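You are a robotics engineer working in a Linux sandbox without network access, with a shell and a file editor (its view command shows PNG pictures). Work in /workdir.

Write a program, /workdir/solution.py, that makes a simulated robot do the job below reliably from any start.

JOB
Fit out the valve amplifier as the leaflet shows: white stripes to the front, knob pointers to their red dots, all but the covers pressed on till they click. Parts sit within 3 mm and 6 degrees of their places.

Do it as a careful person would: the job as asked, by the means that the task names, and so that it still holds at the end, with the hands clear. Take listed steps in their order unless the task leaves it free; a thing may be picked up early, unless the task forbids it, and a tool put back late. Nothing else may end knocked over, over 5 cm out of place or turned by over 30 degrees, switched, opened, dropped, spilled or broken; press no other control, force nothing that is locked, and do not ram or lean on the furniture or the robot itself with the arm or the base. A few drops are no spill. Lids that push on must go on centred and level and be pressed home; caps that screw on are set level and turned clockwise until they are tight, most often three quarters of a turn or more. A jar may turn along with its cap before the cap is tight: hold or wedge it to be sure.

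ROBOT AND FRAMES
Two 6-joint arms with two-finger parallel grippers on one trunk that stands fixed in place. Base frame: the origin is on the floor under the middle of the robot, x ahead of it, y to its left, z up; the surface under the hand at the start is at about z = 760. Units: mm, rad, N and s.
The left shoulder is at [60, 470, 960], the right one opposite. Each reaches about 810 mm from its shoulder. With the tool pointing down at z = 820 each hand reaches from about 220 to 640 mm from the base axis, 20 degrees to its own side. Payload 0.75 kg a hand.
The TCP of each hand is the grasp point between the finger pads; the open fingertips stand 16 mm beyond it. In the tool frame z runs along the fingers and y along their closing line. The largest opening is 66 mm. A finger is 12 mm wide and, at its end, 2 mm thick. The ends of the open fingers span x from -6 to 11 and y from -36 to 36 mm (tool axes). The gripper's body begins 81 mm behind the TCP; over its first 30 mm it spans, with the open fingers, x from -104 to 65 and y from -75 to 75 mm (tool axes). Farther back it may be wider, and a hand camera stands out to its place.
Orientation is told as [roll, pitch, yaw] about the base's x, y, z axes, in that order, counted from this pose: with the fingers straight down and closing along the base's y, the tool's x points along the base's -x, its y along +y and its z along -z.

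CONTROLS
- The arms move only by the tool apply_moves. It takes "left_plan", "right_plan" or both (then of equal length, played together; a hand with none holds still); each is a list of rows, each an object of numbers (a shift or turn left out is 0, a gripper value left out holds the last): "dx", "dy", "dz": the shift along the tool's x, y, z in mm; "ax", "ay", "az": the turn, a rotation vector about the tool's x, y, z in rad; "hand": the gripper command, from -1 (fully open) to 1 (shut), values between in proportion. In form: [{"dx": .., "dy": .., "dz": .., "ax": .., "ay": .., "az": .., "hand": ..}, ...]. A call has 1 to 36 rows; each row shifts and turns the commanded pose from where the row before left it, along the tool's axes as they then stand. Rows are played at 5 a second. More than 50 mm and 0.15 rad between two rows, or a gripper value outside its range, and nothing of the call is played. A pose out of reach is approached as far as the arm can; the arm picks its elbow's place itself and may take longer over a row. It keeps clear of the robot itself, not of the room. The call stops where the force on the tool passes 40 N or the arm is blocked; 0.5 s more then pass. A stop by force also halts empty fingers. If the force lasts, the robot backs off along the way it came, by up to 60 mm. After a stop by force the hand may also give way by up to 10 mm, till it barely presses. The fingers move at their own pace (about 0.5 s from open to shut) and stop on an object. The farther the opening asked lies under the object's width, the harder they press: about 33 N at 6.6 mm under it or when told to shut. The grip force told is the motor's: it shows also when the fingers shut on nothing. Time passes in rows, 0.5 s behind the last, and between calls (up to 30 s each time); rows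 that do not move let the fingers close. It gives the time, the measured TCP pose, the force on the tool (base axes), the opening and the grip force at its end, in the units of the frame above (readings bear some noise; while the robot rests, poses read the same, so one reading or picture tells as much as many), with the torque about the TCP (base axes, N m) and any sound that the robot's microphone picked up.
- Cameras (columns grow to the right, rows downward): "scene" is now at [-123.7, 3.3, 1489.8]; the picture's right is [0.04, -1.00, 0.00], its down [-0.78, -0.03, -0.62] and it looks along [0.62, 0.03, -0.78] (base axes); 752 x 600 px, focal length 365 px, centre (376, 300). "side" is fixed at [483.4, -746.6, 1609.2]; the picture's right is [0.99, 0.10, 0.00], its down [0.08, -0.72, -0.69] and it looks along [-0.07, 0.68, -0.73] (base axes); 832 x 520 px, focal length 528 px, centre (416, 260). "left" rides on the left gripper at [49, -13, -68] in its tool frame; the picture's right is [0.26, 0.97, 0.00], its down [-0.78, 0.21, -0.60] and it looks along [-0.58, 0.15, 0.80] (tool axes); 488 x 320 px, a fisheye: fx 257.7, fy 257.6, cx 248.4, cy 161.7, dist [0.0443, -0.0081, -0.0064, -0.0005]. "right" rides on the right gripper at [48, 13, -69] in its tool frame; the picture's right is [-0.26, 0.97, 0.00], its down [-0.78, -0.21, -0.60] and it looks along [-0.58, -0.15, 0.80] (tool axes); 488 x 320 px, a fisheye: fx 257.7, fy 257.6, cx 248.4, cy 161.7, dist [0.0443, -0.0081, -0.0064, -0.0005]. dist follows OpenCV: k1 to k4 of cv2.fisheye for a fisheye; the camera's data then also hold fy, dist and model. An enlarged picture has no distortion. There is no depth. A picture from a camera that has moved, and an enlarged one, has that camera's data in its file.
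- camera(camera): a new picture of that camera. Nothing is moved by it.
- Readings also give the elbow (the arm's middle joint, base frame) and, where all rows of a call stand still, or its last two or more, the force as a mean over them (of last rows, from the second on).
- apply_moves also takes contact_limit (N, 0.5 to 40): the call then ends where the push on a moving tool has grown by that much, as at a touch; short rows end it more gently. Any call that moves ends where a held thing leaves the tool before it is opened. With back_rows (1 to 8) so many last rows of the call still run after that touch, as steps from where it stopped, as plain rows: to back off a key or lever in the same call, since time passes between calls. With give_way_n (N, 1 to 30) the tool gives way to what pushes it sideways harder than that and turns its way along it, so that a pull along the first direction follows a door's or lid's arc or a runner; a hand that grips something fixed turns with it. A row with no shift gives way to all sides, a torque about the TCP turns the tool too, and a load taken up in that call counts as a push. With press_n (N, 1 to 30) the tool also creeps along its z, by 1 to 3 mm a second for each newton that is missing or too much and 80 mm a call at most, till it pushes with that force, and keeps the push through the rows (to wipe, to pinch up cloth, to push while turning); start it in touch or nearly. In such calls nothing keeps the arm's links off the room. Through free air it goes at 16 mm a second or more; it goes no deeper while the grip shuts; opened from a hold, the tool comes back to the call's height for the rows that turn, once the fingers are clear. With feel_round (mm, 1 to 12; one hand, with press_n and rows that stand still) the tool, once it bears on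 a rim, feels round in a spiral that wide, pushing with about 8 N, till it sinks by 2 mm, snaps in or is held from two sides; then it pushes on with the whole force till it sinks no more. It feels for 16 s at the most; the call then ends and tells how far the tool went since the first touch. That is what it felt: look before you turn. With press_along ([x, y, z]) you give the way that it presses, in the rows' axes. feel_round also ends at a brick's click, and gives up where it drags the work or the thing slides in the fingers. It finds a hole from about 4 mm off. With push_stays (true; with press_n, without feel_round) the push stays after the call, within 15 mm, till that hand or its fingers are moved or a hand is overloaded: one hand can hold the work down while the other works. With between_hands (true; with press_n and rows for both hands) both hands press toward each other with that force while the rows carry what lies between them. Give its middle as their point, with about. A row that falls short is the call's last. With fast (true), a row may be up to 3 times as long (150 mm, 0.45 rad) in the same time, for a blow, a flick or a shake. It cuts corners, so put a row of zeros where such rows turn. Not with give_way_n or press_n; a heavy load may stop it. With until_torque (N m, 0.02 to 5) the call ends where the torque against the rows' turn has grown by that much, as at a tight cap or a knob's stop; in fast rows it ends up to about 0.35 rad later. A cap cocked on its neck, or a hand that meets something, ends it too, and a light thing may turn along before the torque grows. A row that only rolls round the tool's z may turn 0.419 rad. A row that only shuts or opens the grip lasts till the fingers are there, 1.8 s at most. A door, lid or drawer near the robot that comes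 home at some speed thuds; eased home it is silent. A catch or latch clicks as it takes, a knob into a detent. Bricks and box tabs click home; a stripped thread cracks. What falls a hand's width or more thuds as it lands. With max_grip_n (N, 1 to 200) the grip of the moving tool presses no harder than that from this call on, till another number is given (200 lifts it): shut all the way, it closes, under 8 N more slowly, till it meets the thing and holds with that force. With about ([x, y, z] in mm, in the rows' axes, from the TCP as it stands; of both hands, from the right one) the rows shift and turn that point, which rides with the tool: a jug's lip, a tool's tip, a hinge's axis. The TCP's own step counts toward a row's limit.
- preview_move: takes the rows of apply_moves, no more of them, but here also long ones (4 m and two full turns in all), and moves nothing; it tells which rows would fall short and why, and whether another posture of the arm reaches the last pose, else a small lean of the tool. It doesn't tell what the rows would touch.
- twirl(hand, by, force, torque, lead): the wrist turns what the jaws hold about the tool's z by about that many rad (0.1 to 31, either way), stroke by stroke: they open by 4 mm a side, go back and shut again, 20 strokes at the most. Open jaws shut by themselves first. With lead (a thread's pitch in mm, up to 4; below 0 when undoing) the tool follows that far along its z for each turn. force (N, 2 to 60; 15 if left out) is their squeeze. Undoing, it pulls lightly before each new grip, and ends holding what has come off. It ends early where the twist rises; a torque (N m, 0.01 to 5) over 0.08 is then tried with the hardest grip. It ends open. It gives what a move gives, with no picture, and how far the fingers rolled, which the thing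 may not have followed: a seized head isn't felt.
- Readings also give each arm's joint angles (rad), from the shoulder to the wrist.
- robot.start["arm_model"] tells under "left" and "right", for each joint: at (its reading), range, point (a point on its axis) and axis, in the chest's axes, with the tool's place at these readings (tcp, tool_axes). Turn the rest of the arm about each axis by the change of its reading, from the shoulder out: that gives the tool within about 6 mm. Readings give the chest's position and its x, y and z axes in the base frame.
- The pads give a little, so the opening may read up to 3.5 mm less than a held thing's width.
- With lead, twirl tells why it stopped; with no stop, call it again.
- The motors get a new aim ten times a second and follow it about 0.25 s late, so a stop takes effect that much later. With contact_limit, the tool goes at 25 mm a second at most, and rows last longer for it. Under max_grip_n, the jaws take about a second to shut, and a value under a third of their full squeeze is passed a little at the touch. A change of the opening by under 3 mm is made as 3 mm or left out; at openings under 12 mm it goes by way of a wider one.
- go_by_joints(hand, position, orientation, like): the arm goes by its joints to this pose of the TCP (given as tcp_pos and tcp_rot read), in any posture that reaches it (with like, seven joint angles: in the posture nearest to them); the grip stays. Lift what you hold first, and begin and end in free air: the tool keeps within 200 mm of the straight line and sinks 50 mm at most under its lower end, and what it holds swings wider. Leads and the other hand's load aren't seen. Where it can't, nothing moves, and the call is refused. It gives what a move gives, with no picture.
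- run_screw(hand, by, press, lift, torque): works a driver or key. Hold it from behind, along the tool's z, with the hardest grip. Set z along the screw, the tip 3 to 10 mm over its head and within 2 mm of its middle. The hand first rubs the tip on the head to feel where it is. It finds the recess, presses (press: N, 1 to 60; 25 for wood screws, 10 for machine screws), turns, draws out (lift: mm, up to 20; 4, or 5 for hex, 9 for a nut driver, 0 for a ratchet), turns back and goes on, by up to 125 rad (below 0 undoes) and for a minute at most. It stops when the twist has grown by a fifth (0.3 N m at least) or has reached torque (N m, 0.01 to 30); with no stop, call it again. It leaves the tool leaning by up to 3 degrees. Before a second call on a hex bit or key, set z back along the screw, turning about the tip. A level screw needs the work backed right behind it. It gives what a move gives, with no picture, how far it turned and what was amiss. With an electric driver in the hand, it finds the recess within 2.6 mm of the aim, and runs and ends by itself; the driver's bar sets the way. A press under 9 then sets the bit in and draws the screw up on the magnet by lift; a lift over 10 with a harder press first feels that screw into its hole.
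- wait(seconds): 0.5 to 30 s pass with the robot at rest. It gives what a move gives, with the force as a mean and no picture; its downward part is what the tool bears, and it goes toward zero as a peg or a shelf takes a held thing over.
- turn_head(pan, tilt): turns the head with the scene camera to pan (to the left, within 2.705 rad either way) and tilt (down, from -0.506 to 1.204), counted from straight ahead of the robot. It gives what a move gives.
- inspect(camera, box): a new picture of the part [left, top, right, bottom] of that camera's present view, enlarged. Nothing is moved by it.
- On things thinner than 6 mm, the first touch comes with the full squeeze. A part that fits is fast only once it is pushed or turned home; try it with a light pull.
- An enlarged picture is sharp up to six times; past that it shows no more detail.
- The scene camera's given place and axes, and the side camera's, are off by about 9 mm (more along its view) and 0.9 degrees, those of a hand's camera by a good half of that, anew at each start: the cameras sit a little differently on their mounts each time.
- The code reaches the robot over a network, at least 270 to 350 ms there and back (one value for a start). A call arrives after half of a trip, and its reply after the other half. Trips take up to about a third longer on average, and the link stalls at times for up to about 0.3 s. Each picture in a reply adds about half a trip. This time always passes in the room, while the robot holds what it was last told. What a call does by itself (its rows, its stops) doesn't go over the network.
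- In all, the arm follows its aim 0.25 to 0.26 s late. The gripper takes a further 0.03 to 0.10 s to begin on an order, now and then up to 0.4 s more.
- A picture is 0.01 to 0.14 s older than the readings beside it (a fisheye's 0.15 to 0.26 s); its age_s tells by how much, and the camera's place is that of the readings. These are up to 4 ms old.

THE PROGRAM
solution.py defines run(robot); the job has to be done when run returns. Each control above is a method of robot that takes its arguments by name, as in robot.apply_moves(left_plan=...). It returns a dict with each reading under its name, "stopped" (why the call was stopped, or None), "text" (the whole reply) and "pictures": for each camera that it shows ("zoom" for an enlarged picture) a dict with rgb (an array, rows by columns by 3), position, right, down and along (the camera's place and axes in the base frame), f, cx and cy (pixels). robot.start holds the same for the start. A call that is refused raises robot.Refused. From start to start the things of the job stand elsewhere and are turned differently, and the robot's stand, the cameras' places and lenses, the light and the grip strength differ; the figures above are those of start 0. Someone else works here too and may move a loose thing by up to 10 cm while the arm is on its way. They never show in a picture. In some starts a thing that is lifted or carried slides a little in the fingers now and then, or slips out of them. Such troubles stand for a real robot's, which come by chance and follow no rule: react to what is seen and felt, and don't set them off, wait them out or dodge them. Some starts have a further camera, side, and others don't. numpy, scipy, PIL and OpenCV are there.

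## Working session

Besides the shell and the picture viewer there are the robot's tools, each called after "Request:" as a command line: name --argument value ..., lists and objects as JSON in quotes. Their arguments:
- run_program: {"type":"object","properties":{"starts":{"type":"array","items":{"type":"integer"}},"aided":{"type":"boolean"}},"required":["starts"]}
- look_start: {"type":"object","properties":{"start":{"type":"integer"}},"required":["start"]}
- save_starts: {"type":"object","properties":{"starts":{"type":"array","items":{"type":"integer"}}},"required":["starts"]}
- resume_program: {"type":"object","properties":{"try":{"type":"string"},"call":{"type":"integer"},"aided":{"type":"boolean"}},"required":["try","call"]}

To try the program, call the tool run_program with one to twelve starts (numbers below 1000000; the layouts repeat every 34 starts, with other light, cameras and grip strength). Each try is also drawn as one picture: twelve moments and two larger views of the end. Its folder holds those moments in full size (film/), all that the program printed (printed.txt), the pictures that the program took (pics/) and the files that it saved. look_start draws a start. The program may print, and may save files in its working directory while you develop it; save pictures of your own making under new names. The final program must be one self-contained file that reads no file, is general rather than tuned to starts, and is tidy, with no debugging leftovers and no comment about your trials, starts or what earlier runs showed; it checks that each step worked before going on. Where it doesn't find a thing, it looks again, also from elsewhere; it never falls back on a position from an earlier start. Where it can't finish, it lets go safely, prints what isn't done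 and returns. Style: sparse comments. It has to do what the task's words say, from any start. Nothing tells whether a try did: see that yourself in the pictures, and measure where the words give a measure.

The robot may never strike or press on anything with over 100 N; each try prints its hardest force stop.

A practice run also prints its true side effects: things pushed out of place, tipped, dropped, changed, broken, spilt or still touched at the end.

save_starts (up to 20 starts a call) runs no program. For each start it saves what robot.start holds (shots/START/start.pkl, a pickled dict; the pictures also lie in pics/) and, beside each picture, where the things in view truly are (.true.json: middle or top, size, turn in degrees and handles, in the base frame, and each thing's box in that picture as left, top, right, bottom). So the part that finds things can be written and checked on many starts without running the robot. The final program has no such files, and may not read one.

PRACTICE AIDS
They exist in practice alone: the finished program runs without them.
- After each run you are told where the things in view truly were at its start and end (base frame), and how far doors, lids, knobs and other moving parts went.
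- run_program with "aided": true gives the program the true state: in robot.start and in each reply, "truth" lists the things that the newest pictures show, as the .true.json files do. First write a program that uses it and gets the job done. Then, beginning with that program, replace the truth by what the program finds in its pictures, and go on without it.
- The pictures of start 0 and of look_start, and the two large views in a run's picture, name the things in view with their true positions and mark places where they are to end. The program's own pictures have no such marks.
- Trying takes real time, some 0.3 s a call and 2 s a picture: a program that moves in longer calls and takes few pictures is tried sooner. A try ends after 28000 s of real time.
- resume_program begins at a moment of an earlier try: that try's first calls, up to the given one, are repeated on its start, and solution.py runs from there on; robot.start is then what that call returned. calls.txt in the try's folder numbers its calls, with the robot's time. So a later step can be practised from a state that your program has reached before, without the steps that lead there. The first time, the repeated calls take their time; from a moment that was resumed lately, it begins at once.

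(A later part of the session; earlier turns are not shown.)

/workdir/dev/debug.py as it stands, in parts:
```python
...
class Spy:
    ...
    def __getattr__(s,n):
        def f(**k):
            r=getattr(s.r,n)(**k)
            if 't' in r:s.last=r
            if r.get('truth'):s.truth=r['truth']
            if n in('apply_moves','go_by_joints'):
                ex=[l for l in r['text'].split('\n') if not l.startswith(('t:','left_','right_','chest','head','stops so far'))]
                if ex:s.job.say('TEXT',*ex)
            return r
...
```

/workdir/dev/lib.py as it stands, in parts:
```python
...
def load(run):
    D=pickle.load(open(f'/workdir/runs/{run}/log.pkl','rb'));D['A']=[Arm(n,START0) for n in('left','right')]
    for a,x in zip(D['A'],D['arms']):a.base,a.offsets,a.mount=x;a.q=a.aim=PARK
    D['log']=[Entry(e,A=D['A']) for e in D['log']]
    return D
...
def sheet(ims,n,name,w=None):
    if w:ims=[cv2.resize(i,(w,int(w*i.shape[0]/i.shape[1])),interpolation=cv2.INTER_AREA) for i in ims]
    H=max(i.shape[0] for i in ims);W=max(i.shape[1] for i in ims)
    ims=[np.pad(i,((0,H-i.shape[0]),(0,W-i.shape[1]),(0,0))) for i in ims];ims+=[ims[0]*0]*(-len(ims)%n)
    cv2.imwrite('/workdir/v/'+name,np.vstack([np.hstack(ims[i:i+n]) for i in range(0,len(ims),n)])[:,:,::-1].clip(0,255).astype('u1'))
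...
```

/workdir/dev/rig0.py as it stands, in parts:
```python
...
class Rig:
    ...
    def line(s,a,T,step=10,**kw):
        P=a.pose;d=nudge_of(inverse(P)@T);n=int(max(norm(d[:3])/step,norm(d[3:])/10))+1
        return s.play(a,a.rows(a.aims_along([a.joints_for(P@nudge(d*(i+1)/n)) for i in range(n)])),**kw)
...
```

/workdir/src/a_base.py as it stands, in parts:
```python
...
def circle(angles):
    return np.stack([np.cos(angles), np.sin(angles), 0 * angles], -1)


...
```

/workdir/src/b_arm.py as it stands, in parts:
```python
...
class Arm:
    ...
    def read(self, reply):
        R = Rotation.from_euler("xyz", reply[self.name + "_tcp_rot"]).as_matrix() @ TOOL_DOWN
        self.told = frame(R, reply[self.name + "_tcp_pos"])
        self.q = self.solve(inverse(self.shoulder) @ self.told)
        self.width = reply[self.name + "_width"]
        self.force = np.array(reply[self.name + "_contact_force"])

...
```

```bash
cd /workdir && cut -c1-200 runs/011_start32/notes.txt; echo; cut -c1-200 runs/011_start10/notes.txt | tail -n +28
```

```text
[11|0] TEXT left joints allow a turn about the tool's z of: [2.967, -2.967]
[15|0] TEXT left joints allow a turn about the tool's z of: [4.538, -1.396]
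[18|1] TEXT left joints allow a turn about the tool's z of: [5.236, -0.698]
[21|1] TEXT left joints allow a turn about the tool's z of: [4.887, -1.222]
[26|1] TEXT left joints allow a turn about the tool's z of: [2.269, -3.665]
[30|1] TEXT left joints allow a turn about the tool's z of: [1.571, -4.363]
[33|1] TEXT left joints allow a turn about the tool's z of: [1.047, -4.887]
[38|1] TEXT left joints allow a turn about the tool's z of: [3.491, -2.618]
[42|2] TEXT left joints allow a turn about the tool's z of: [2.967, -2.967]
[42|2] cal 8 2.62
[47|2] TEXT right joints allow a turn about the tool's z of: [2.967, -2.967]
[50|2] TEXT right joints allow a turn about the tool's z of: [1.571, -4.363]
[53|2] TEXT right joints allow a turn about the tool's z of: [1.047, -5.061]
[56|2] TEXT right joints allow a turn about the tool's z of: [1.047, -4.887]
[62|3] TEXT right joints allow a turn about the tool's z of: [3.665, -2.443]
[66|3] TEXT right joints allow a turn about the tool's z of: [4.363, -1.745]
[68|3] TEXT right joints allow a turn about the tool's z of: [4.887, -1.222]
[73|3] TEXT right joints allow a turn about the tool's z of: [2.967, -3.142]
[78|3] TEXT right joints allow a turn about the tool's z of: [2.967, -2.967]
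[78|3] cal 8 3.8
[82|4] TEXT left joints allow a turn about the tool's z of: [2.094, -4.014]
[88|4] TEXT left joints allow a turn about the tool's z of: [4.363, -1.571]
[92|4] TEXT left joints allow a turn about the tool's z of: [2.967, -3.142]
[97|4] TEXT left joints allow a turn about the tool's z of: [4.887, -1.047]
[102|4] TEXT left joints allow a turn about the tool's z of: [3.142, -2.967]
[106|4] TEXT left joints allow a turn about the tool's z of: [2.967, -2.967]
[109|4] TEXT right joints allow a turn about the tool's z of: [4.014, -1.92]
[112|4] TEXT right joints allow a turn about the tool's z of: [5.061, -0.873]
[119|4] TEXT right joints allow a turn about the tool's z of: [2.443, -3.491]
[124|4] TEXT right joints allow a turn about the tool's z of: [0.175, -5.76]
[128|4] TEXT right joints allow a turn about the tool's z of: [2.094, -4.014]
[133|4] TEXT right joints allow a turn about the tool's z of: [2.967, -2.967]
[133|8] PLAN transformer cover [ 99. -229.6 32. ] up True right 9.6 h33/t45 h34/t30
[138|8] TEXT right joints allow a turn about the tool's z of: [2.967, -2.967]
[142|8] TEXT right joints allow a turn about the tool's z of: [1.047, -4.887]
[142|8] fit 0 [ 1.2 -0.6 0.3 0.1 -0. -0.2] 0.86 115 0.0 1.98
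[145|8] TEXT right joints allow a turn about the tool's z of: [1.047, -4.887]
[147|8] TEXT right joints allow a turn about the tool's z of: [0.873, -5.061]
[147|8] pick pick [-2.6 -1.8 0.1 0.2 0. 0.6]
[148|8] TEXT right joints allow a turn about the tool's z of: [0.873, -5.061]
[150|8] TEXT right joints allow a turn about the tool's z of: [0.873, -5.061]
[150|8] settled 1 [ 1.3 -2.2 -0.3]
[152|8] TEXT right joints allow a turn about the tool's z of: [0.873, -5.061]
[152|8] width 52.9
[154|8] TEXT right joints allow a turn about the tool's z of: [1.047, -4.887]
[154|8] fit 1 [ 0.7 -0.3 -0.6 -0.8 -0.1 0.8] 0.9 77 0.37
[154|8] PLAN transformer cover [ 99.7 -233.7 62.1] up True right 9.39 h33/t45 h34/t30
[159|8] TEXT right joints allow a turn about the tool's z of: [3.316, -2.618]
[160|8] TEXT left joints allow a turn about the tool's z of: [2.967, -2.967]
[165|8] TEXT left joints allow a turn about the tool's z of: [4.363, -1.571]
[165|9] fit 2 [ 1.3 0.1 -0. -0.4 0.5 0.3] 0.8 249 0.05 1.07 0.82
[169|9] TEXT left joints allow a turn about the tool's z of: [4.363, -1.571]
[171|9] TEXT left joints allow a turn about the tool's z of: [4.363, -1.571]
[171|9] meet [-2. -0.6 0.6 -0. -0.1 -0.9]
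[172|9] TEXT left joints allow a turn about the tool's z of: [4.363, -1.571]
[173|9] TEXT left joints allow a turn about the tool's z of: [4.363, -1.571]
[173|9] settled 1 [-0.3 -1. 1.8]
[175|9] TEXT left joints allow a turn about the tool's z of: [4.363, -1.571]
[175|9] widths 52.9 53.2
[176|9] TEXT right joints allow a turn about the tool's z of: [3.316, -2.618]
[179|9] TEXT right joints allow a turn about the tool's z of: [3.316, -2.618]
[182|9] TEXT right joints allow a turn about the tool's z of: [2.967, -2.967]
[182|9] fit 3 [-2.2 -0.5 -0.1 -1.4 0.5 0.1] 0.78 215 1.08 0.09
[182|9] PLAN transformer cover [ -63.6 -186.6 182.7] up True left 2.25 h35/t30
[187|9] TEXT left joints allow a turn about the tool's z of: [4.712, -1.396]
[187|9] fit 4 [ 2.7 -0.9 0.1 1.3 -1.6 0.2] 0.87 219 1.32 0.14
[190|9] TEXT left joints allow a turn about the tool's z of: [4.712, -1.396]
[191|9] TEXT left joints allow a turn about the tool's z of: [4.712, -1.396]
[191|9] settled 0 [-0.5 -0.5 1.2]
[193|9] TEXT left joints allow a turn about the tool's z of: [4.538, -1.396]
[193|9] probe 0 [-0.4 -0.9 -2.5 -0.3 0.4 0.1] [-0.9 0.2 3. ]
[194|9] TEXT left joints allow a turn about the tool's z of: [4.712, -1.396]
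[196|9] TEXT left joints allow a turn about the tool's z of: [4.712, -1.396]
[197|9] TEXT left joints allow a turn about the tool's z of: [4.712, -1.396]
[197|9] settled 0 [ 0.4 -0.3 1.6]
[199|9] TEXT left joints allow a turn about the tool's z of: [4.538, -1.396]
[199|9] probe 1 [ 0.1 -1.3 -2.1 -0.5 0.2 0.4] [ 0.4 -0.2 3.4]
[200|9] TEXT left joints allow a turn about the tool's z of: [4.712, -1.396]
[200|9] fit 5 [ 0.8 0.2 -0. 0.4 -0.3 0.1] 0.84 220 1.92 0.16
[203|9] TEXT left joints allow a turn about the tool's z of: [4.712, -1.396]
[204|9] TEXT left joints allow a turn about the tool's z of: [4.712, -1.396]
[204|9] settled 0 [ 0.7 -0.3 1.2]
[206|9] TEXT left joints allow a turn about the tool's z of: [4.538, -1.396]
[206|9] probe 2 [ 0.3 -1.2 -2.8 -0.4 0.1 0.5] [1.1 0. 3.8]
[209|9] TEXT left joints allow a turn about the tool's z of: [4.538, -1.396]
[209|9] down [-0.6 -1.3 1.8 -0.1 -0.1 0.5] [ 1.6 -0.7 1.8]
[211|9] TEXT left joints allow a turn about the tool's z of: [4.538, -1.396]
[211|9] press 4 [-1.2 0.6 -1.7] [ 0.3 0.3 -0.3] F [ 4.6 -1.5 4.8]
[212|9] TEXT left joints allow a turn about the tool's z of: [4.538, -1.396]
[214|9] TEXT left joints allow a turn about the tool's z of: [4.538, -1.396]
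[216|9] TEXT left joints allow a turn about the tool's z of: [4.538, -1.396]
[216|9] PLACED transformer cover False
[216|9] PLAN transformer cover [ 110.2 -352.1 32. ] up True right 0.19 h34/t15
[220|9] TEXT left joints allow a turn about the tool's z of: [2.967, -2.967]
[221|9] TEXT right joints allow a turn about the tool's z of: [2.967, -2.967]
[226|9] TEXT right joints allow a turn about the tool's z of: [2.269, -3.665]
[226|9] fit 6 [ 1.9 -0.3 0. -0. 0. 0.1] 0.05 210 0.0 0.39
[226|9] fit 7 [ 3.6 10.5 0.6 -1.4 -0.3 0.6] 0.22 256 0.01 2.34
[226|9] SETBACK transformer cover the part is no longer there
[226|10] PLAN capacitor [ 50.1 274.4 23.2] lying False left 16.09 h31/t90 h53/t15
[232|10] TEXT right joints allow a turn about the tool's z of: [2.967, -2.967]
[234|10] TEXT left joints allow a turn about the tool's z of: [2.967, -2.967]
[237|10] TEXT left joints allow a turn about the tool's z of: [2.967, -2.967]
[237|10] fit 8 [-0.8 2. -0.7 -0. 0.7 0.1] 0.55 188 mark 175 0.07 0.01 3.17
[240|10] TEXT left joints allow a turn about the tool's z of: [2.967, -2.967]
[242|10] TEXT left joints allow a turn about the tool's z of: [2.967, -2.967]
[242|10] pick pick [-0.5 -0.2 0.2 0.1 -0.3 -0.3]
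[242|10] settled 0 [ 0.5 -0.2 -0.1]
[243|10] TEXT left joints allow a turn about the tool's z of: [2.967, -2.967]
[243|10] width 28.6
[245|10] TEXT left joints allow a turn about the tool's z of: [2.967, -2.967]
[245|10] fit 9 [ 1.1 -0.4 -0.5 0.5 0.2 -0. ] 0.43 181 mark -180 0.04 1.31 0.06
[252|10] TEXT left joints allow a turn about the tool's z of: [4.712, -1.222]
[252|10] fit 10 [ 0.4 0.6 -1.1 -0.5 -0. 0.1] 0.58 225 mark 45 0.99 0.98 0.08
[252|11] PLAN capacitor [-22.7 54.6 308.4] lying True left 13.06 h32/t90 h20/t180 h53/t15
[259|11] TEXT left joints allow a turn about the tool's z of: [3.491, -2.443]
[260|11] TEXT right joints allow a turn about the tool's z of: [2.967, -2.967]
[260|11] SETBACK capacitor no free way

[117|4] TEXT right joints allow a turn about the tool's z of: [2.443, -3.665]
[120|4] TEXT right joints allow a turn about the tool's z of: [2.618, -3.316]
[124|4] TEXT right joints allow a turn about the tool's z of: [2.967, -2.967]
[124|7] PLAN transformer cover [ 86. -364.1 32. ] up True right 9.97 h33/t45 h34/t30
[129|7] TEXT right joints allow a turn about the tool's z of: [2.967, -2.967]
[133|7] TEXT right joints allow a turn about the tool's z of: [1.047, -4.887]
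[133|7] fit 0 [-0. 0.1 1.5 0.6 0.1 -0.4] 0.84 131 0.02 0.68
[136|7] TEXT right joints allow a turn about the tool's z of: [1.047, -5.061]
[138|7] TEXT right joints allow a turn about the tool's z of: [0.873, -5.236]
[138|7] pick pick [-3.7 -0.7 0.4 -0.1 -1.2 0.5]
[139|7] TEXT right joints allow a turn about the tool's z of: [0.873, -5.236]
[141|7] TEXT right joints allow a turn about the tool's z of: [0.873, -5.236]
[141|7] settled 1 [ 1.5 -0.4 2.5]
[142|7] TEXT right joints allow a turn about the tool's z of: [0.873, -5.236]
[142|7] width 53.2
[144|7] TEXT right joints allow a turn about the tool's z of: [1.047, -5.061]
[144|8] fit 1 [ 0.1 0.3 1.1 0.5 -0.6 0.2] 0.78 132 0.19 0.02
[144|8] PLAN transformer cover [ 86.4 -363.6 66. ] up True right 9.13 h35/t45 h34/t30
[151|8] TEXT right joints allow a turn about the tool's z of: [3.665, -2.443]
[152|8] TEXT left joints allow a turn about the tool's z of: [2.967, -2.967]
[157|8] TEXT left joints allow a turn about the tool's z of: [4.538, -1.396]
[157|8] fit 2 [-0.1 0.8 -0.5 -0.6 -0.6 -0.5] 0.76 285 0.09 0.68 0.96
[160|8] TEXT left joints allow a turn about the tool's z of: [4.538, -1.396]
[162|8] TEXT left joints allow a turn about the tool's z of: [4.538, -1.396]
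[162|8] meet [-0. 0.3 -0.2 -0.2 0.2 -0.2]
[162|8] settled 0 [-0.2 0.3 0. ]
[164|8] TEXT left joints allow a turn about the tool's z of: [4.538, -1.396]
[164|8] widths 53.2 52.9
[165|8] TEXT right joints allow a turn about the tool's z of: [3.665, -2.443]
[168|8] TEXT right joints allow a turn about the tool's z of: [3.665, -2.443]
[171|8] TEXT right joints allow a turn about the tool's z of: [2.967, -2.967]
[171|8] fit 3 [-2.4 -1. 0.7 -0.5 0.4 0.1] 0.86 212 0.97 0.12
[171|8] PLAN transformer cover [ -64.6 -138.8 186.2] up True left 2.44 h33/t30
[176|8] TEXT left joints allow a turn about the tool's z of: [4.887, -1.047]
[176|8] fit 4 [ 2.8 -1.7 0. 0.9 -0.6 0.3] 0.87 205 2.53 0.22
[179|8] TEXT left joints allow a turn about the tool's z of: [4.887, -1.222]
[180|8] TEXT left joints allow a turn about the tool's z of: [4.887, -1.222]
[180|8] settled 0 [-0.5 -0.4 -0.7]
[182|8] TEXT left joints allow a turn about the tool's z of: [4.712, -1.222]
[182|8] probe 0 [-0.9 -0.7 -3.4 -0.1 0.1 -0.1] [-2.8 0.3 2.1]
[185|8] TEXT left joints allow a turn about the tool's z of: [4.712, -1.222]
[185|8] down [-2. -1.5 0.1 -0.2 0.8 0.3] [ 2.2 -2. 1.9]
[187|8] TEXT left joints allow a turn about the tool's z of: [4.712, -1.222]
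[187|8] press 4 [-0.4 0.2 -0.9] [-0.3 0.2 -0.2] F [10.2 -3.6 10.5]
[188|8] TEXT left joints allow a turn about the tool's z of: [4.712, -1.222]
[190|8] TEXT left joints allow a turn about the tool's z of: [4.712, -1.222]
[192|8] TEXT left joints allow a turn about the tool's z of: [4.887, -1.222]
[192|8] PLACED transformer cover False
[192|8] PLAN transformer cover [ 106.9 -255.9 32. ] up True right 0.73 h34/t15
[196|8] TEXT left joints allow a turn about the tool's z of: [2.967, -2.967]
[198|8] TEXT right joints allow a turn about the tool's z of: [2.967, -2.967]
[202|8] TEXT right joints allow a turn about the tool's z of: [4.189, -1.92]
[202|8] fit 5 [ 0.4 0.3 0.9 -0.1 -0.1 -0.1] 0.83 218 0.01 0.29
[205|8] TEXT right joints allow a turn about the tool's z of: [4.189, -1.92]
[207|8] TEXT right joints allow a turn about the tool's z of: [4.189, -1.745]
[207|8] pick pick [ 1.9 -0.4 -1.3 0.6 -0. 0.4]
[208|8] TEXT right joints allow a turn about the tool's z of: [4.189, -1.745]
[209|8] TEXT right joints allow a turn about the tool's z of: [4.189, -1.745]
[209|8] settled 1 [ 1.9 -0.8 2. ]
[211|8] TEXT right joints allow a turn about the tool's z of: [4.189, -1.745]
[211|8] width 52.9
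[213|8] TEXT right joints allow a turn about the tool's z of: [4.189, -1.92]
[213|8] fit 6 [-0.3 -1.4 0.3 -0.9 0. -0.1] 0.82 216 1.24 0.12
[213|8] PLAN transformer cover [ 106.6 -257.7 60.2] up True right 0.87 h36/t15
[220|9] TEXT right joints allow a turn about the tool's z of: [2.269, -3.665]
[220|9] fit 7 [ 1.6 2.1 -1. -0.3 0.2 0.6] 0.81 204 1.68 0.11
[222|9] TEXT right joints allow a turn about the tool's z of: [2.269, -3.665]
[223|9] TEXT right joints allow a turn about the tool's z of: [2.269, -3.665]
[223|9] settled 0 [ 0. -0. 0.3]
[225|9] TEXT right joints allow a turn about the tool's z of: [2.269, -3.665]
[225|9] probe 0 [ 0.1 -0. -2.7 -0.5 -0.1 0.1] [11.7 11.6 1. ]
[229|9] TEXT right joints allow a turn about the tool's z of: [2.269, -3.665]
[229|9] down [ 2.4 -0.2 -0.9 0.2 -1.2 0.5] [-8.4 -6.6 0.1]
[231|9] TEXT right joints allow a turn about the tool's z of: [2.269, -3.665]
[231|9] press 4 [ 0.3 0.3 -0.4] [ 0. -0.1 -0.2] F [10.5 9. 11.7]
[232|9] TEXT right joints allow a turn about the tool's z of: [2.269, -3.665]
[234|9] TEXT right joints allow a turn about the tool's z of: [2.269, -3.665]
[236|9] TEXT right joints allow a turn about the tool's z of: [2.269, -3.665]
[236|9] PLACED transformer cover False
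[236|10] PLAN capacitor [127. 373.3 42.9] up False left 12.64 h42/t15 h20/t165 h52/t45
[241|10] TEXT right joints allow a turn about the tool's z of: [2.967, -2.967]
[243|10] TEXT left joints allow a turn about the tool's z of: [2.967, -2.967]
[248|10] TEXT left joints allow a turn about the tool's z of: [1.396, -4.538]
[248|10] fit 8 [-0.1 0.7 -0.5 -0.2 0.5 -0. ] 0.47 216 mark -163 0.01 0.01 1.86
[250|10] TEXT left joints allow a turn about the tool's z of: [1.396, -4.538]
[253|10] TEXT left joints allow a turn about the tool's z of: [1.571, -4.538]
[253|10] pick pick [-0.1 -0.7 0.6 -0.2 -0.5 0.1]
[253|10] settled 0 [-0.6 0.3 -0.6]
[254|10] TEXT left joints allow a turn about the tool's z of: [1.571, -4.538]
[254|10] width 28.1
[257|10] TEXT left joints allow a turn about the tool's z of: [1.396, -4.538]
[257|10] fit 9 [ 1.9 1.3 -0.7 3. -2. 0. ] 0.54 156 mark -135 0.01 0.41 0.02
[266|10] TEXT left joints allow a turn about the tool's z of: [4.014, -1.92] heard: thud, thud, thud
[268|10] TEXT left joints allow a turn about the tool's z of: [3.84, -2.094]
[268|10] fit 10 [ 0.9 -1.7 0.4 0.4 -0.4 -0. ] 0.07 202 mark -27 0.01 0.75 0.0
[268|10] fit 11 [-5. -3.2 3.6 -3.6 1.1 -0.1] 0.1 191 mark 60 0.00 0.28 0.01
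[268|10] SETBACK capacitor the part is not where the hand took it
```

```bash
cd /workdir && sed -i "s/'stops so far'))/'stops so far','left joints','right joints'))/" dev/debug.py && sed -E "s/(left|right) joints allow[^]]*\]//" runs/011_start3/notes.txt | grep -v "TEXT $" | cut -c1-150 | sed -n '40,150p'; tail -8 runs/011_start10/calls.txt
```

```text
[288|9] probe 3 [ 0.1 -0.9 2. -0.2 -0.5 -0.5] [-8.3 -8.5 0.8]
[290|10] fit 8 [-0.1 -0.4 -0.4 0. 0.2 0. ] 0.86 196 2.22 0.13
[298|10] settled 2 [0.5 0.2 4.9]
[300|10] probe 4 [ 0.9 -0.9 2.4 -0.5 -0.7 -0.1] [1.8 2.4 2.4]
[307|10] settled 2 [0.3 0. 1.3]
[309|10] probe 5 [ 0.8 -0.2 1.7 -0.2 -0.5 0.8] [-3.2 -2.2 1. ]
[310|10] fit 9 [ 0.1 0.1 -0. 0.2 0. -0.2] 0.86 185 2.32 0.14
[318|10] settled 2 [1.7 0.5 5.9]
[320|10] probe 6 [ 0.6 -2.9 2.4 -0.9 -1. -0.7] [2. 2. 2.3]
[329|10] settled 2 [-0.6 -1.4 -1.7]
[330|10] probe 7 [ 0.2 0.4 -0.8 0.5 -0. -0.6] [1.7 2. 2.4]
[332|10] PLAN transformer cover [ 68.2 105.1 131.9] up True right 1.45 h34/t30
[334|10] fit 10 [-0. 0.7 0. 0.1 0.1 -0.2] 0.78 197 2.79 0.2
[341|10] settled 2 [ 0.7 -0.3 1.5]
[343|10] probe 0 [ 0.3 1.9 -2.6 0.1 -0.6 0. ] [4.5 3.4 9.6]
[352|10] settled 2 [-0. -0.5 -0.2]
[353|10] probe 1 [ 1.8 0.5 -0.6 0.4 -0.5 -0.3] [ 4.1 1.5 12.2]
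[355|10] fit 11 [-0.7 -0.7 0.2 0.2 1.8 0.3] 0.85 196 2.18 0.12
[360|10] settled 1 [-0.5 -0.2 1.2]
[362|10] probe 2 [ 0.6 -0.1 -0.1 -0.6 -0.9 0.3] [1.5 1.7 2.4]
[370|10] settled 2 [-0.4 0.2 6.2]
[372|10] probe 3 [ 1.3 0.2 -1.1 0.2 -0.9 0.1] [ 4.7 0.3 10.3]
[374|10] fit 12 [-0.3 -0.1 0.5 0.2 1.4 0. ] 0.85 196 2.07 0.16
[378|10] settled 0 [ 0.1 -0.7 1.7]
[380|10] probe 4 [ 1.7 -1. 1.6 -0.6 -1.1 -0.4] [-3.7 -2.4 1.4]
[388|10] settled 2 [ 0.7 -0. 2.8]
[390|10] probe 5 [ 0.8 0.2 -0.7 -0.5 -0.8 0.1] [2.2 0.4 6.4]
[392|10] fit 13 [-0.3 0.4 -0.6 -0.2 0.1 -0.1] 0.86 196 2.42 0.15
[399|10] settled 2 [1.1 0.9 3.7]
[401|10] probe 6 [ 0.5 0. 0.1 -0.9 -0.3 0.2] [-0.4 -0.4 2.1]
[410|10] settled 2 [-0.3 -0.9 2.4]
[412|10] probe 7 [ 0.8 -1.1 1.5 -0.7 -0.5 -0.2] [-6. -5.8 0.5]
[413|11] PLAN transformer cover [ 67.5 103.2 125.7] up True right 1.53 h34/t32
[415|11] fit 14 [ 0.1 0.5 0.2 0.2 0. -0.2] 0.78 195 2.72 0.2
[423|11] settled 2 [ 0.5 -0.1 5.1]
[425|11] probe 0 [ 1.2 -0.9 1.9 -0.6 -0.8 0. ] [-2. -2.3 1.7]
[433|11] settled 2 [0.5 0.2 5. ]
[435|11] probe 1 [ 1.6 -2. 2.5 -1. -1. 0.3] [1.4 1.9 1.7]
[437|11] fit 15 [ 0.1 -0.5 0.2 0.1 0.1 0.1] 0.84 188 2.39 0.16
[442|11] settled 1 [ 0.4 -0.2 1.1]
[444|11] probe 2 [ 1.2 -0.4 1.9 -0.4 -0.6 0.2] [-0.8 -0.7 2.4]
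[452|11] settled 2 [-0.7 -0.1 2.3]
[454|11] probe 3 [ 0.4 0.1 1.3 -0. -0.1 0.7] [0.8 1.1 0.5]
[456|11] fit 16 [-0.2 -0.2 -0.3 -0.2 0.1 0.1] 0.86 197 2.19 0.13
[460|11] settled 0 [-0.2 -0.3 2.7]
[462|11] probe 4 [-0.1 1.2 -2.3 0.6 -0.2 -0.1] [1.5 0.9 7.5]
[470|11] settled 2 [2.2 0.8 5.9]
[472|11] probe 5 [ 0.5 -0.3 0.8 -0.2 -0.7 -0.2] [1.1 0.5 1.9]
[474|11] fit 17 [0. 0.1 0.1 0.2 0.2 0. ] 0.84 197 2.27 0.15
[479|11] settled 1 [ 0.2 -0.4 1.5]
[481|11] probe 6 [ 1.4 -0.9 1.7 -0.6 -0.8 0.1] [0.9 0.6 2.7]
[489|11] settled 2 [1.2 1.5 4.3]
[491|11] probe 7 [ 2.2 -2.9 2.7 -1.2 -1.1 -0.1] [2.4 1.6 2.2]
[492|11] PLAN transformer cover [ 67.6 104.2 131.1] up True right 1.54 h34/t32
[494|11] fit 18 [ 0.7 2. 0.1 0.3 -0.3 -0. ] 0.63 194 1.71 0.21
[500|11] settled 2 [ 0.4 -0.1 1. ]
[502|11] probe 0 [ 1.4 -0.5 2. 0. -0.6 -0.3] [0.3 1.1 4.2]
[511|11] settled 2 [ 2. -0.3 1.8]
[512|11] probe 1 [ 1.5 -2.9 1.9 -0.3 -1.1 -0.7] [ 6.2 3.4 10. ]
[514|11] fit 19 [-0.8 -1.5 0.1 -0.3 0.7 0. ] 0.82 196 2.58 0.14
[522|11] settled 2 [1.5 0.3 0.3]
[523|11] probe 2 [ 1. -0.9 1.8 -0.1 -0.6 -0.4] [ 0.4 -0.5 5.3]
[531|12] settled 2 [0.6 0.8 0.8]
[533|12] probe 3 [ 2.5 -2.7 2.4 -1.2 -1.1 -0.5] [-5.9 -6.1 3.2]
[535|12] fit 20 [-0.1 -0.3 -0.3 0.2 0.1 0. ] 0.84 197 2.34 0.13
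[541|12] settled 2 [0.7 0.2 0.5]
[543|12] probe 4 [ 1.6 -0.2 0.3 -0.1 -0.7 0. ] [2. 0. 7.6]
[550|12] settled 2 [-0.5 -0.4 3.2]
[553|12] probe 5 [ 1.7 -1.8 1.8 -0.5 -0.9 -0.2] [5.3 2.8 9. ]
[554|12] fit 21 [-0.2 0.4 0.2 -0.1 0.8 -0.2] 0.79 188 2.59 0.19
[558|12] settled 0 [0.1 0.6 2.3]
[560|12] probe 6 [ 1.3 0.1 0.3 0.1 -0.8 0. ] [0.6 0.6 6. ]
[568|12] settled 2 [-0.8 -1.1 1.5]
[570|12] probe 7 [ 2. -3.1 2.1 -1. -1.2 0. ] [0.4 0.4 2.8]
[572|12] PLAN transformer cover [ 69.9 105.6 132.5] up True right 1.77 h34/t33
[574|12] fit 22 [-0.3 -0. -0.4 0.1 -0.1 -0. ] 0.81 197 2.53 0.15
[578|12] settled 0 [-0.1 -0.4 1.9]
[580|12] probe 0 [-1.8 1.8 -5.2 0.3 0.7 0.2] [-4.7 -4.8 0.5]
[583|12] down [-0.5 1.5 3.9 -0.1 0.2 0.5] [0.6 0.6 2.7]
[584|12] press 4 [-1.2 -1. -3.3] [-0.1 -0. -0.1] F [6.1 6.3 5.3]
[590|12] PLACED transformer cover False
[590|12] PLAN transformer cover [ 92.9 -348.4 31.7] up True right 0.0 h34/t0
[596|12] fit 23 [ 0.9 -0.2 2.5 -0.3 -0.2 0.1] 0.85 258 0.02 1.42
[601|12] pick pick [-0.1 0.1 -1.2 -0.8 0.2 -0.3]
[601|12] settled 0 [0.1 0.1 1.2]
[603|12] width 53.1
[605|12] fit 24 [-0.3 0.5 -1.3 -0. -0.6 -0.1] 0.8 232 1.37 0.06
[605|12] PLAN transformer cover [ 93. -346.2 62. ] up True right 0.04 h36/t0
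[610|13] fit 25 [-0.7 -0.2 -0.2 -0.5 0. -0.3] 0.85 208 1.89 0.14
[618|13] settled 2 [-0.5 1.5 -1.1]
[620|13] probe 0 [-1.8 0.4 -5.4 0.3 0.6 -0. ] [-0.5 0.4 1.7]
[623|13] down [-2.4 1. 1.6 0. 1. -0.1] [2.1 0.1 1.3]
[625|13] press 4 [-0.6 -0.3 -1.3] [-0.1 0.1 0.2] F [ 0.8 -0.5 4.6]
[630|13] PLACED transformer cover False
[630|13] PLAN capacitor [-123.7 246. 24.8] lying False left 6.67 h20/t90 h53/t0
[644|13] fit 26 [-0.8 2.1 -0.6 -0.1 -0.7 -0.1] 0.54 247 mark 125 0.51 0.01 2.11
[648|13] pick pick [ 0.8 -2.4 -5.4 -0.1 0.7 -0.2]
[648|13] width 43.2
[652|13] SETBACK capacitor the grasp failed
[652|14] PLAN capacitor [-124.6 243.8 24.5] lying True left 7.16 h20/t90 h53/t15
[654|14] fit 27 [ 0.1 -0.4 -0.3 -0.1 0.2 -0. ] 0.53 217 mark 71 0.03 0.0 1.52
[658|14] pick pick [-0.2 -1.1 -5.8 0.2 -0.1 -0.8]
[658|14] width 43.2
[662|14] SETBACK capacitor the grasp failed
[662|14] PLAN rectifier valve [ 99.2 205.1 57.9] up True left 1.3 h63/t30
[670|15] fit 28 [-2.7 -1. -0.4 0.3 0.3 0. ] 0.56 207 mark 0 0.58 0.01 1.53
[674|15] pick pick [ 0.1 1.8 2.3 0.3 -0. -0. ]
[677|15] settled 1 [2.7 0.3 2.7]
[678|15] width 33.9
[680|15] fit 29 [ 0. 1.7 1.1 1.5 -3.1 0. ] 0.58 210 mark 2 0.60 1.33 0.09
[680|15] PLAN rectifier valve [105.3 206.8 88.3] up True left 1.15 h65/t31
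131 254.5 s apply_moves
132 256.6 s apply_moves
133 257.0 s inspect
134 257.6 s inspect
135 266.3 s apply_moves
136 267.6 s apply_moves
137 268.0 s inspect
138 268.5 s inspect
```

```bash
cd /workdir && cat >> dev/lib.py <<'E'
sys.path.insert(0,'/workdir/dev');import kin
def plot(series,w=620,h=330,title='',line=False):
    im=np.full((h,w,3),255,'u1');P=np.concatenate([np.c_[x,y] for x,y in series]);lo,hi=P.min(0),P.max(0);d=(hi-lo)*.06+1e-9;lo,hi=lo-d,hi+d
    f=lambda x,y:(int((x-lo[0])/(hi[0]-lo[0])*w),int(h-(y-lo[1])/(hi[1]-lo[1])*h))
    for ax in(0,1):
        st=10**np.floor(np.log10((hi-lo)[ax]/3));st*=5 if (hi-lo)[ax]/st>20 else 2 if (hi-lo)[ax]/st>10 else 1
        for v in np.arange(np.ceil(lo[ax]/st),hi[ax]/st)*st:
            a,b=(f(v,lo[1]),f(v,hi[1])) if ax==0 else (f(lo[0],v),f(hi[0],v));cv2.line(im,a,b,(220,220,220));cv2.putText(im,f'{v:g}',(a[0]+1,a[1]-2),0,.35,(0,0,0))
    for (x,y),c in zip(series,[(220,0,0),(0,0,220),(0,160,0),(220,140,0),(160,0,160),(0,160,160),(0,0,0),(120,120,120)]*5):
        for i,p in enumerate(zip(x,y)):
            cv2.circle(im,f(*p),2,c,-1)
            if line and i:cv2.line(im,f(x[i-1],y[i-1]),f(*p),c)
    cv2.putText(im,title,(40,14),0,.5,(0,0,0));cv2.rectangle(im,(0,0),(w-1,h-1),(0,0,0));return im
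E
cat > /tmp/a.py <<'E'
exec(open('/workdir/dev/lib.py').read())
G=[]
for r in('011_start3','011_start32','011_start10'):
    D=load(r)
    for arm in('left','right'):
        S=[s for s in D['servo']+D['presses'] if s['arm']==arm]
        e=np.array([s['q']-s['aim'] for s in S])*1000
        te=np.array([kin.jac(arm,s['q']).T@np.r_[s['F'],s['T']] for s in S]);tg=np.array([kin.tau(arm,s['q']) for s in S])
        ok=abs(e).max(1)<100
        G.append((e[ok],te[ok],tg[ok]))
sheet([plot([(g[1][:,j],g[0][:,j]) for g in G],title=f'e{j} vs tau_est') for j in range(6)]+[plot([(g[2][:,j],g[0][:,j]) for g in G],title=f'e{j} vs tau_g') for j in (1,2,3,4)]+[plot([(g[2][:,j],g[1][:,j]) for g in G],title=f'tau_est{j} vs tau_g') for j in (1,2)],3,'s.png')
E
python3 /tmp/a.py
```

```text
(no output)
```

View /workdir/v/s.png

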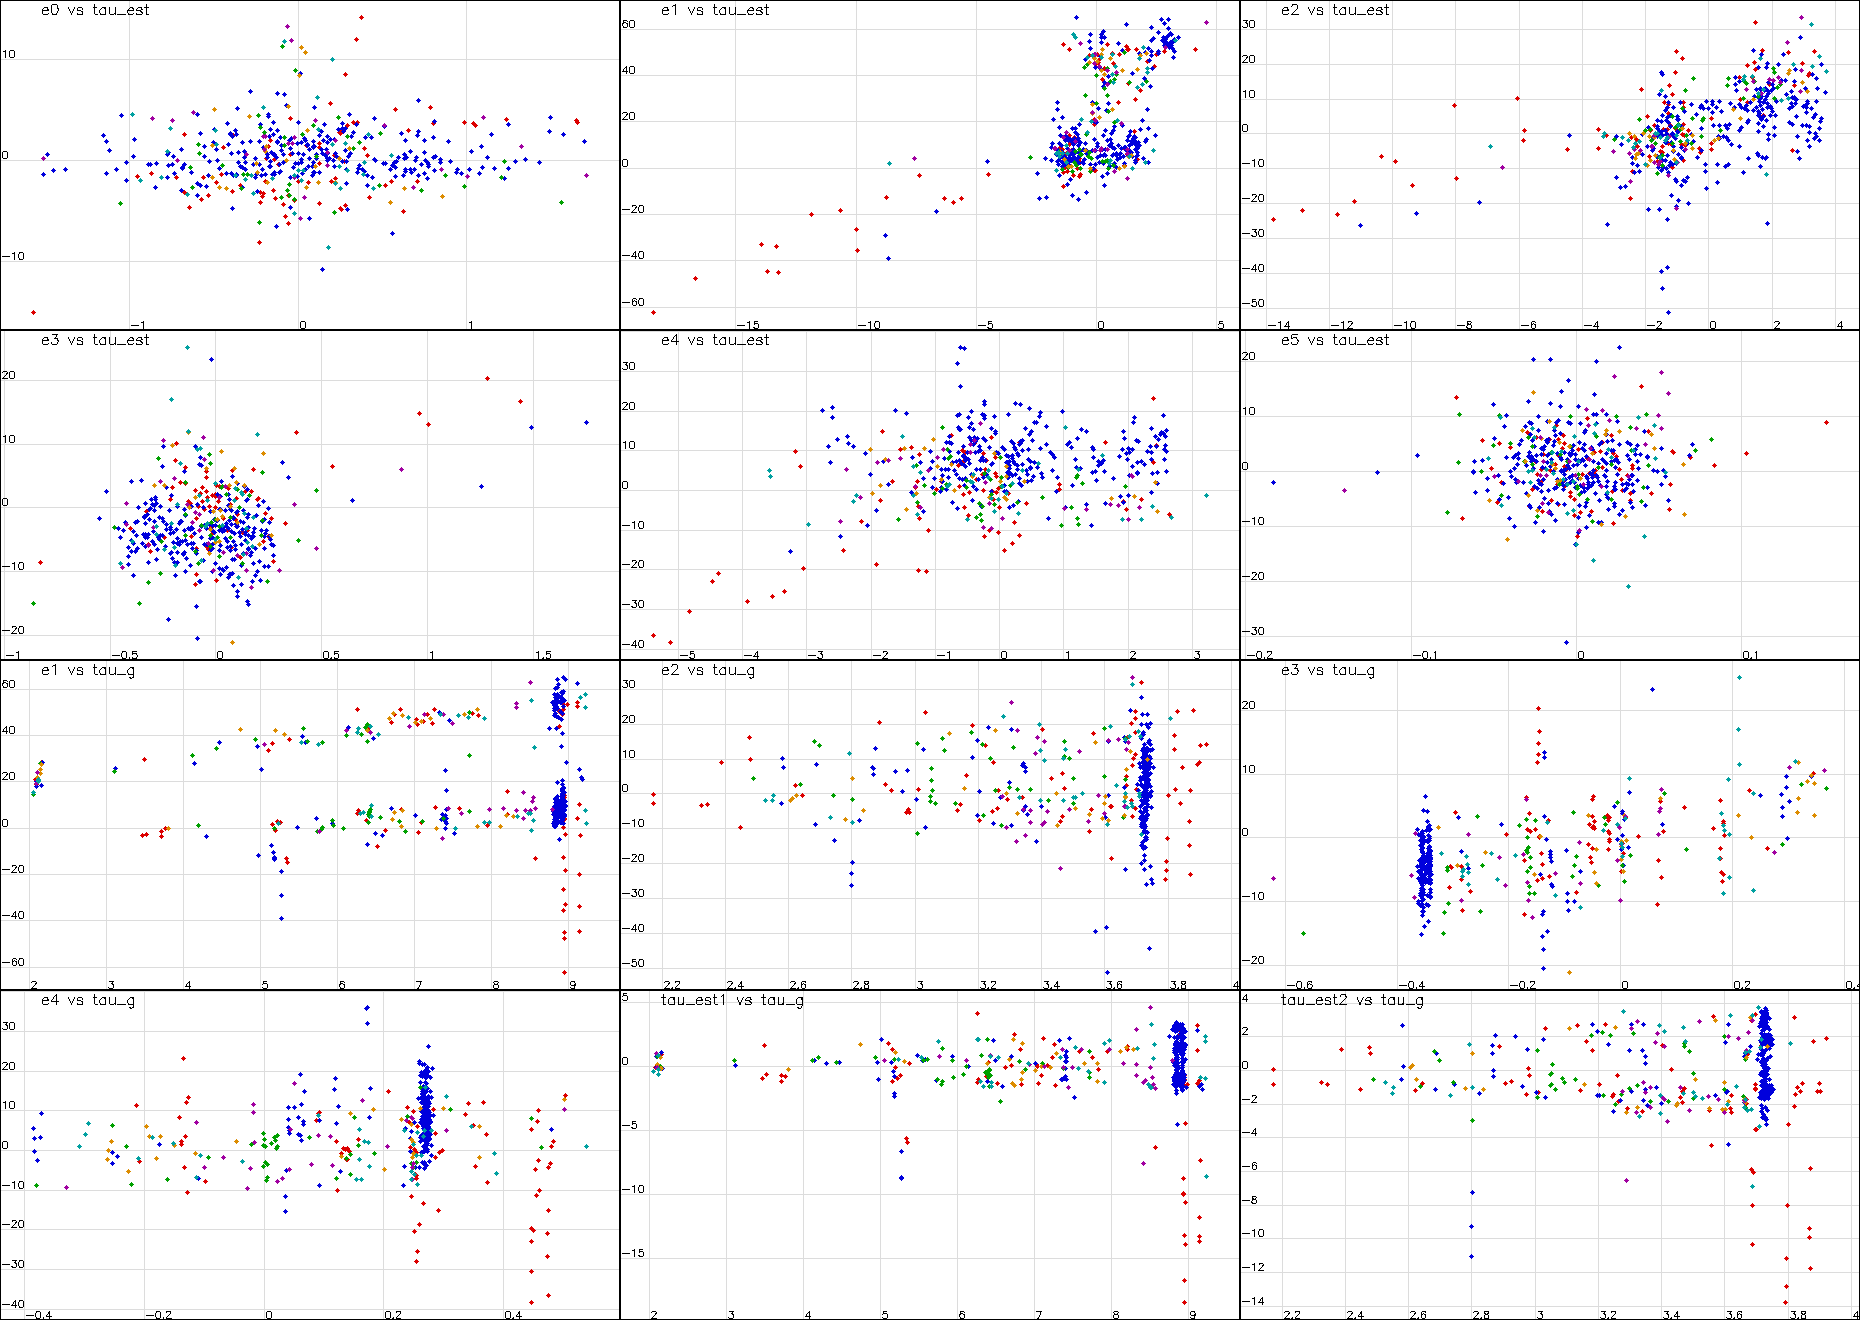

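```bash
cd /workdir && ls -la . src dev runs && wc -l src/*.py dev/*.py
```

```text
.:
total 112
drwxr-xr-x  9 agent agent  4096 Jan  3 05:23 .
drwxr-xr-x 22 root  root   4096 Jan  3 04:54 ..
drwxr-xr-x  2 agent agent  4096 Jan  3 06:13 dev
drwxr-xr-x  2 agent agent  4096 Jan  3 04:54 pics
drwxr-xr-x 19 agent agent  4096 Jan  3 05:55 runs
drwxr-xr-x 38 agent agent  4096 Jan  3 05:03 shots
-rw-r--r--  1 agent agent 70328 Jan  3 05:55 solution.py
drwxr-xr-x  2 agent agent  4096 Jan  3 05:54 src
drwxr-xr-x  3 agent agent  4096 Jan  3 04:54 start0
drwxr-xr-x  2 agent agent  4096 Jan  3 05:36 v

dev:
total 72
drwxr-xr-x 2 agent agent 4096 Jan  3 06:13 .
drwxr-xr-x 9 agent agent 4096 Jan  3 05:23 ..
-rw-r--r-- 1 agent agent 4562 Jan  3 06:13 debug.py
-rw-r--r-- 1 agent agent 1392 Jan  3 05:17 e2.py
-rw-r--r-- 1 agent agent 1364 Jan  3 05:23 e3.py
-rw-r--r-- 1 agent agent 1949 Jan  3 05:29 e4.py
-rw-r--r-- 1 agent agent 3951 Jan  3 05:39 e5.py
-rw-r--r-- 1 agent agent  573 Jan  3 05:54 e6.py
-rw-r--r-- 1 agent agent 1503 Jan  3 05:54 fake.py
-rw-r--r-- 1 agent agent 1596 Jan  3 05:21 kin.py
-rw-r--r-- 1 agent agent 3197 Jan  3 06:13 lib.py
-rwxr-xr-x 1 agent agent  122 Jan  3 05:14 mk.sh
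-rw-r--r-- 1 agent agent 6102 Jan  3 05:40 rig0.py
-rw-r--r-- 1 agent agent 4712 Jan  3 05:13 vis.py
-rw-r--r-- 1 agent agent 2180 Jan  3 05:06 x0.py

runs:
total 76
drwxr-xr-x 19 agent agent 4096 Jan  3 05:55 .
drwxr-xr-x  9 agent agent 4096 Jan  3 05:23 ..
drwxr-xr-x  3 agent agent 4096 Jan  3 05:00 002_start1
drwxr-xr-x  4 agent agent 4096 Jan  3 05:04 004_start0
drwxr-xr-x  4 agent agent 4096 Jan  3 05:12 005_start0
drwxr-xr-x  4 agent agent 4096 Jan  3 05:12 005_start34
drwxr-xr-x  4 agent agent 4096 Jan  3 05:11 005_start68
drwxr-xr-x  4 agent agent 4096 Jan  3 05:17 006_start0
drwxr-xr-x  4 agent agent 4096 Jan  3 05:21 007_start0
drwxr-xr-x  4 agent agent 4096 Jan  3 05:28 008_start0
drwxr-xr-x  4 agent agent 4096 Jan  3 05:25 008_start4
drwxr-xr-x  4 agent agent 4096 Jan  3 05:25 008_start7
drwxr-xr-x  4 agent agent 4096 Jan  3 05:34 009_start11
drwxr-xr-x  4 agent agent 4096 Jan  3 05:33 009_start17
drwxr-xr-x  4 agent agent 4096 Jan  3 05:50 010_start28
drwxr-xr-x  4 agent agent 4096 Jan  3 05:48 010_start31
drwxr-xr-x  4 agent agent 4096 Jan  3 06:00 011_start10
drwxr-xr-x  4 agent agent 4096 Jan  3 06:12 011_start3
drwxr-xr-x  4 agent agent 4096 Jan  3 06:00 011_start32

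src:
total 88
drwxr-xr-x 2 agent agent  4096 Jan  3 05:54 .
drwxr-xr-x 9 agent agent  4096 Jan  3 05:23 ..
-rw-r--r-- 1 agent agent  8315 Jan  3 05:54 a_base.py
-rw-r--r-- 1 agent agent  5779 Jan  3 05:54 b_arm.py
-rw-r--r-- 1 agent agent  8949 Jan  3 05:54 c_parts.py
-rw-r--r-- 1 agent agent  7031 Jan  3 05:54 d_vision.py
-rw-r--r-- 1 agent agent 15214 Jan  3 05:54 f_plan.py
-rw-r--r-- 1 agent agent  9083 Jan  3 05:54 g_rig.py
-rw-r--r-- 1 agent agent 10851 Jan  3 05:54 h_job.py
  225 src/a_base.py
  135 src/b_arm.py
  197 src/c_parts.py
  127 src/d_vision.py
  305 src/f_plan.py
  189 src/g_rig.py
  219 src/h_job.py
   56 dev/debug.py
   26 dev/e2.py
   26 dev/e3.py
   29 dev/e4.py
   57 dev/e5.py
   13 dev/e6.py
   30 dev/fake.py
   30 dev/kin.py
   47 dev/lib.py
  101 dev/rig0.py
   89 dev/vis.py
   45 dev/x0.py
 1946 total
```

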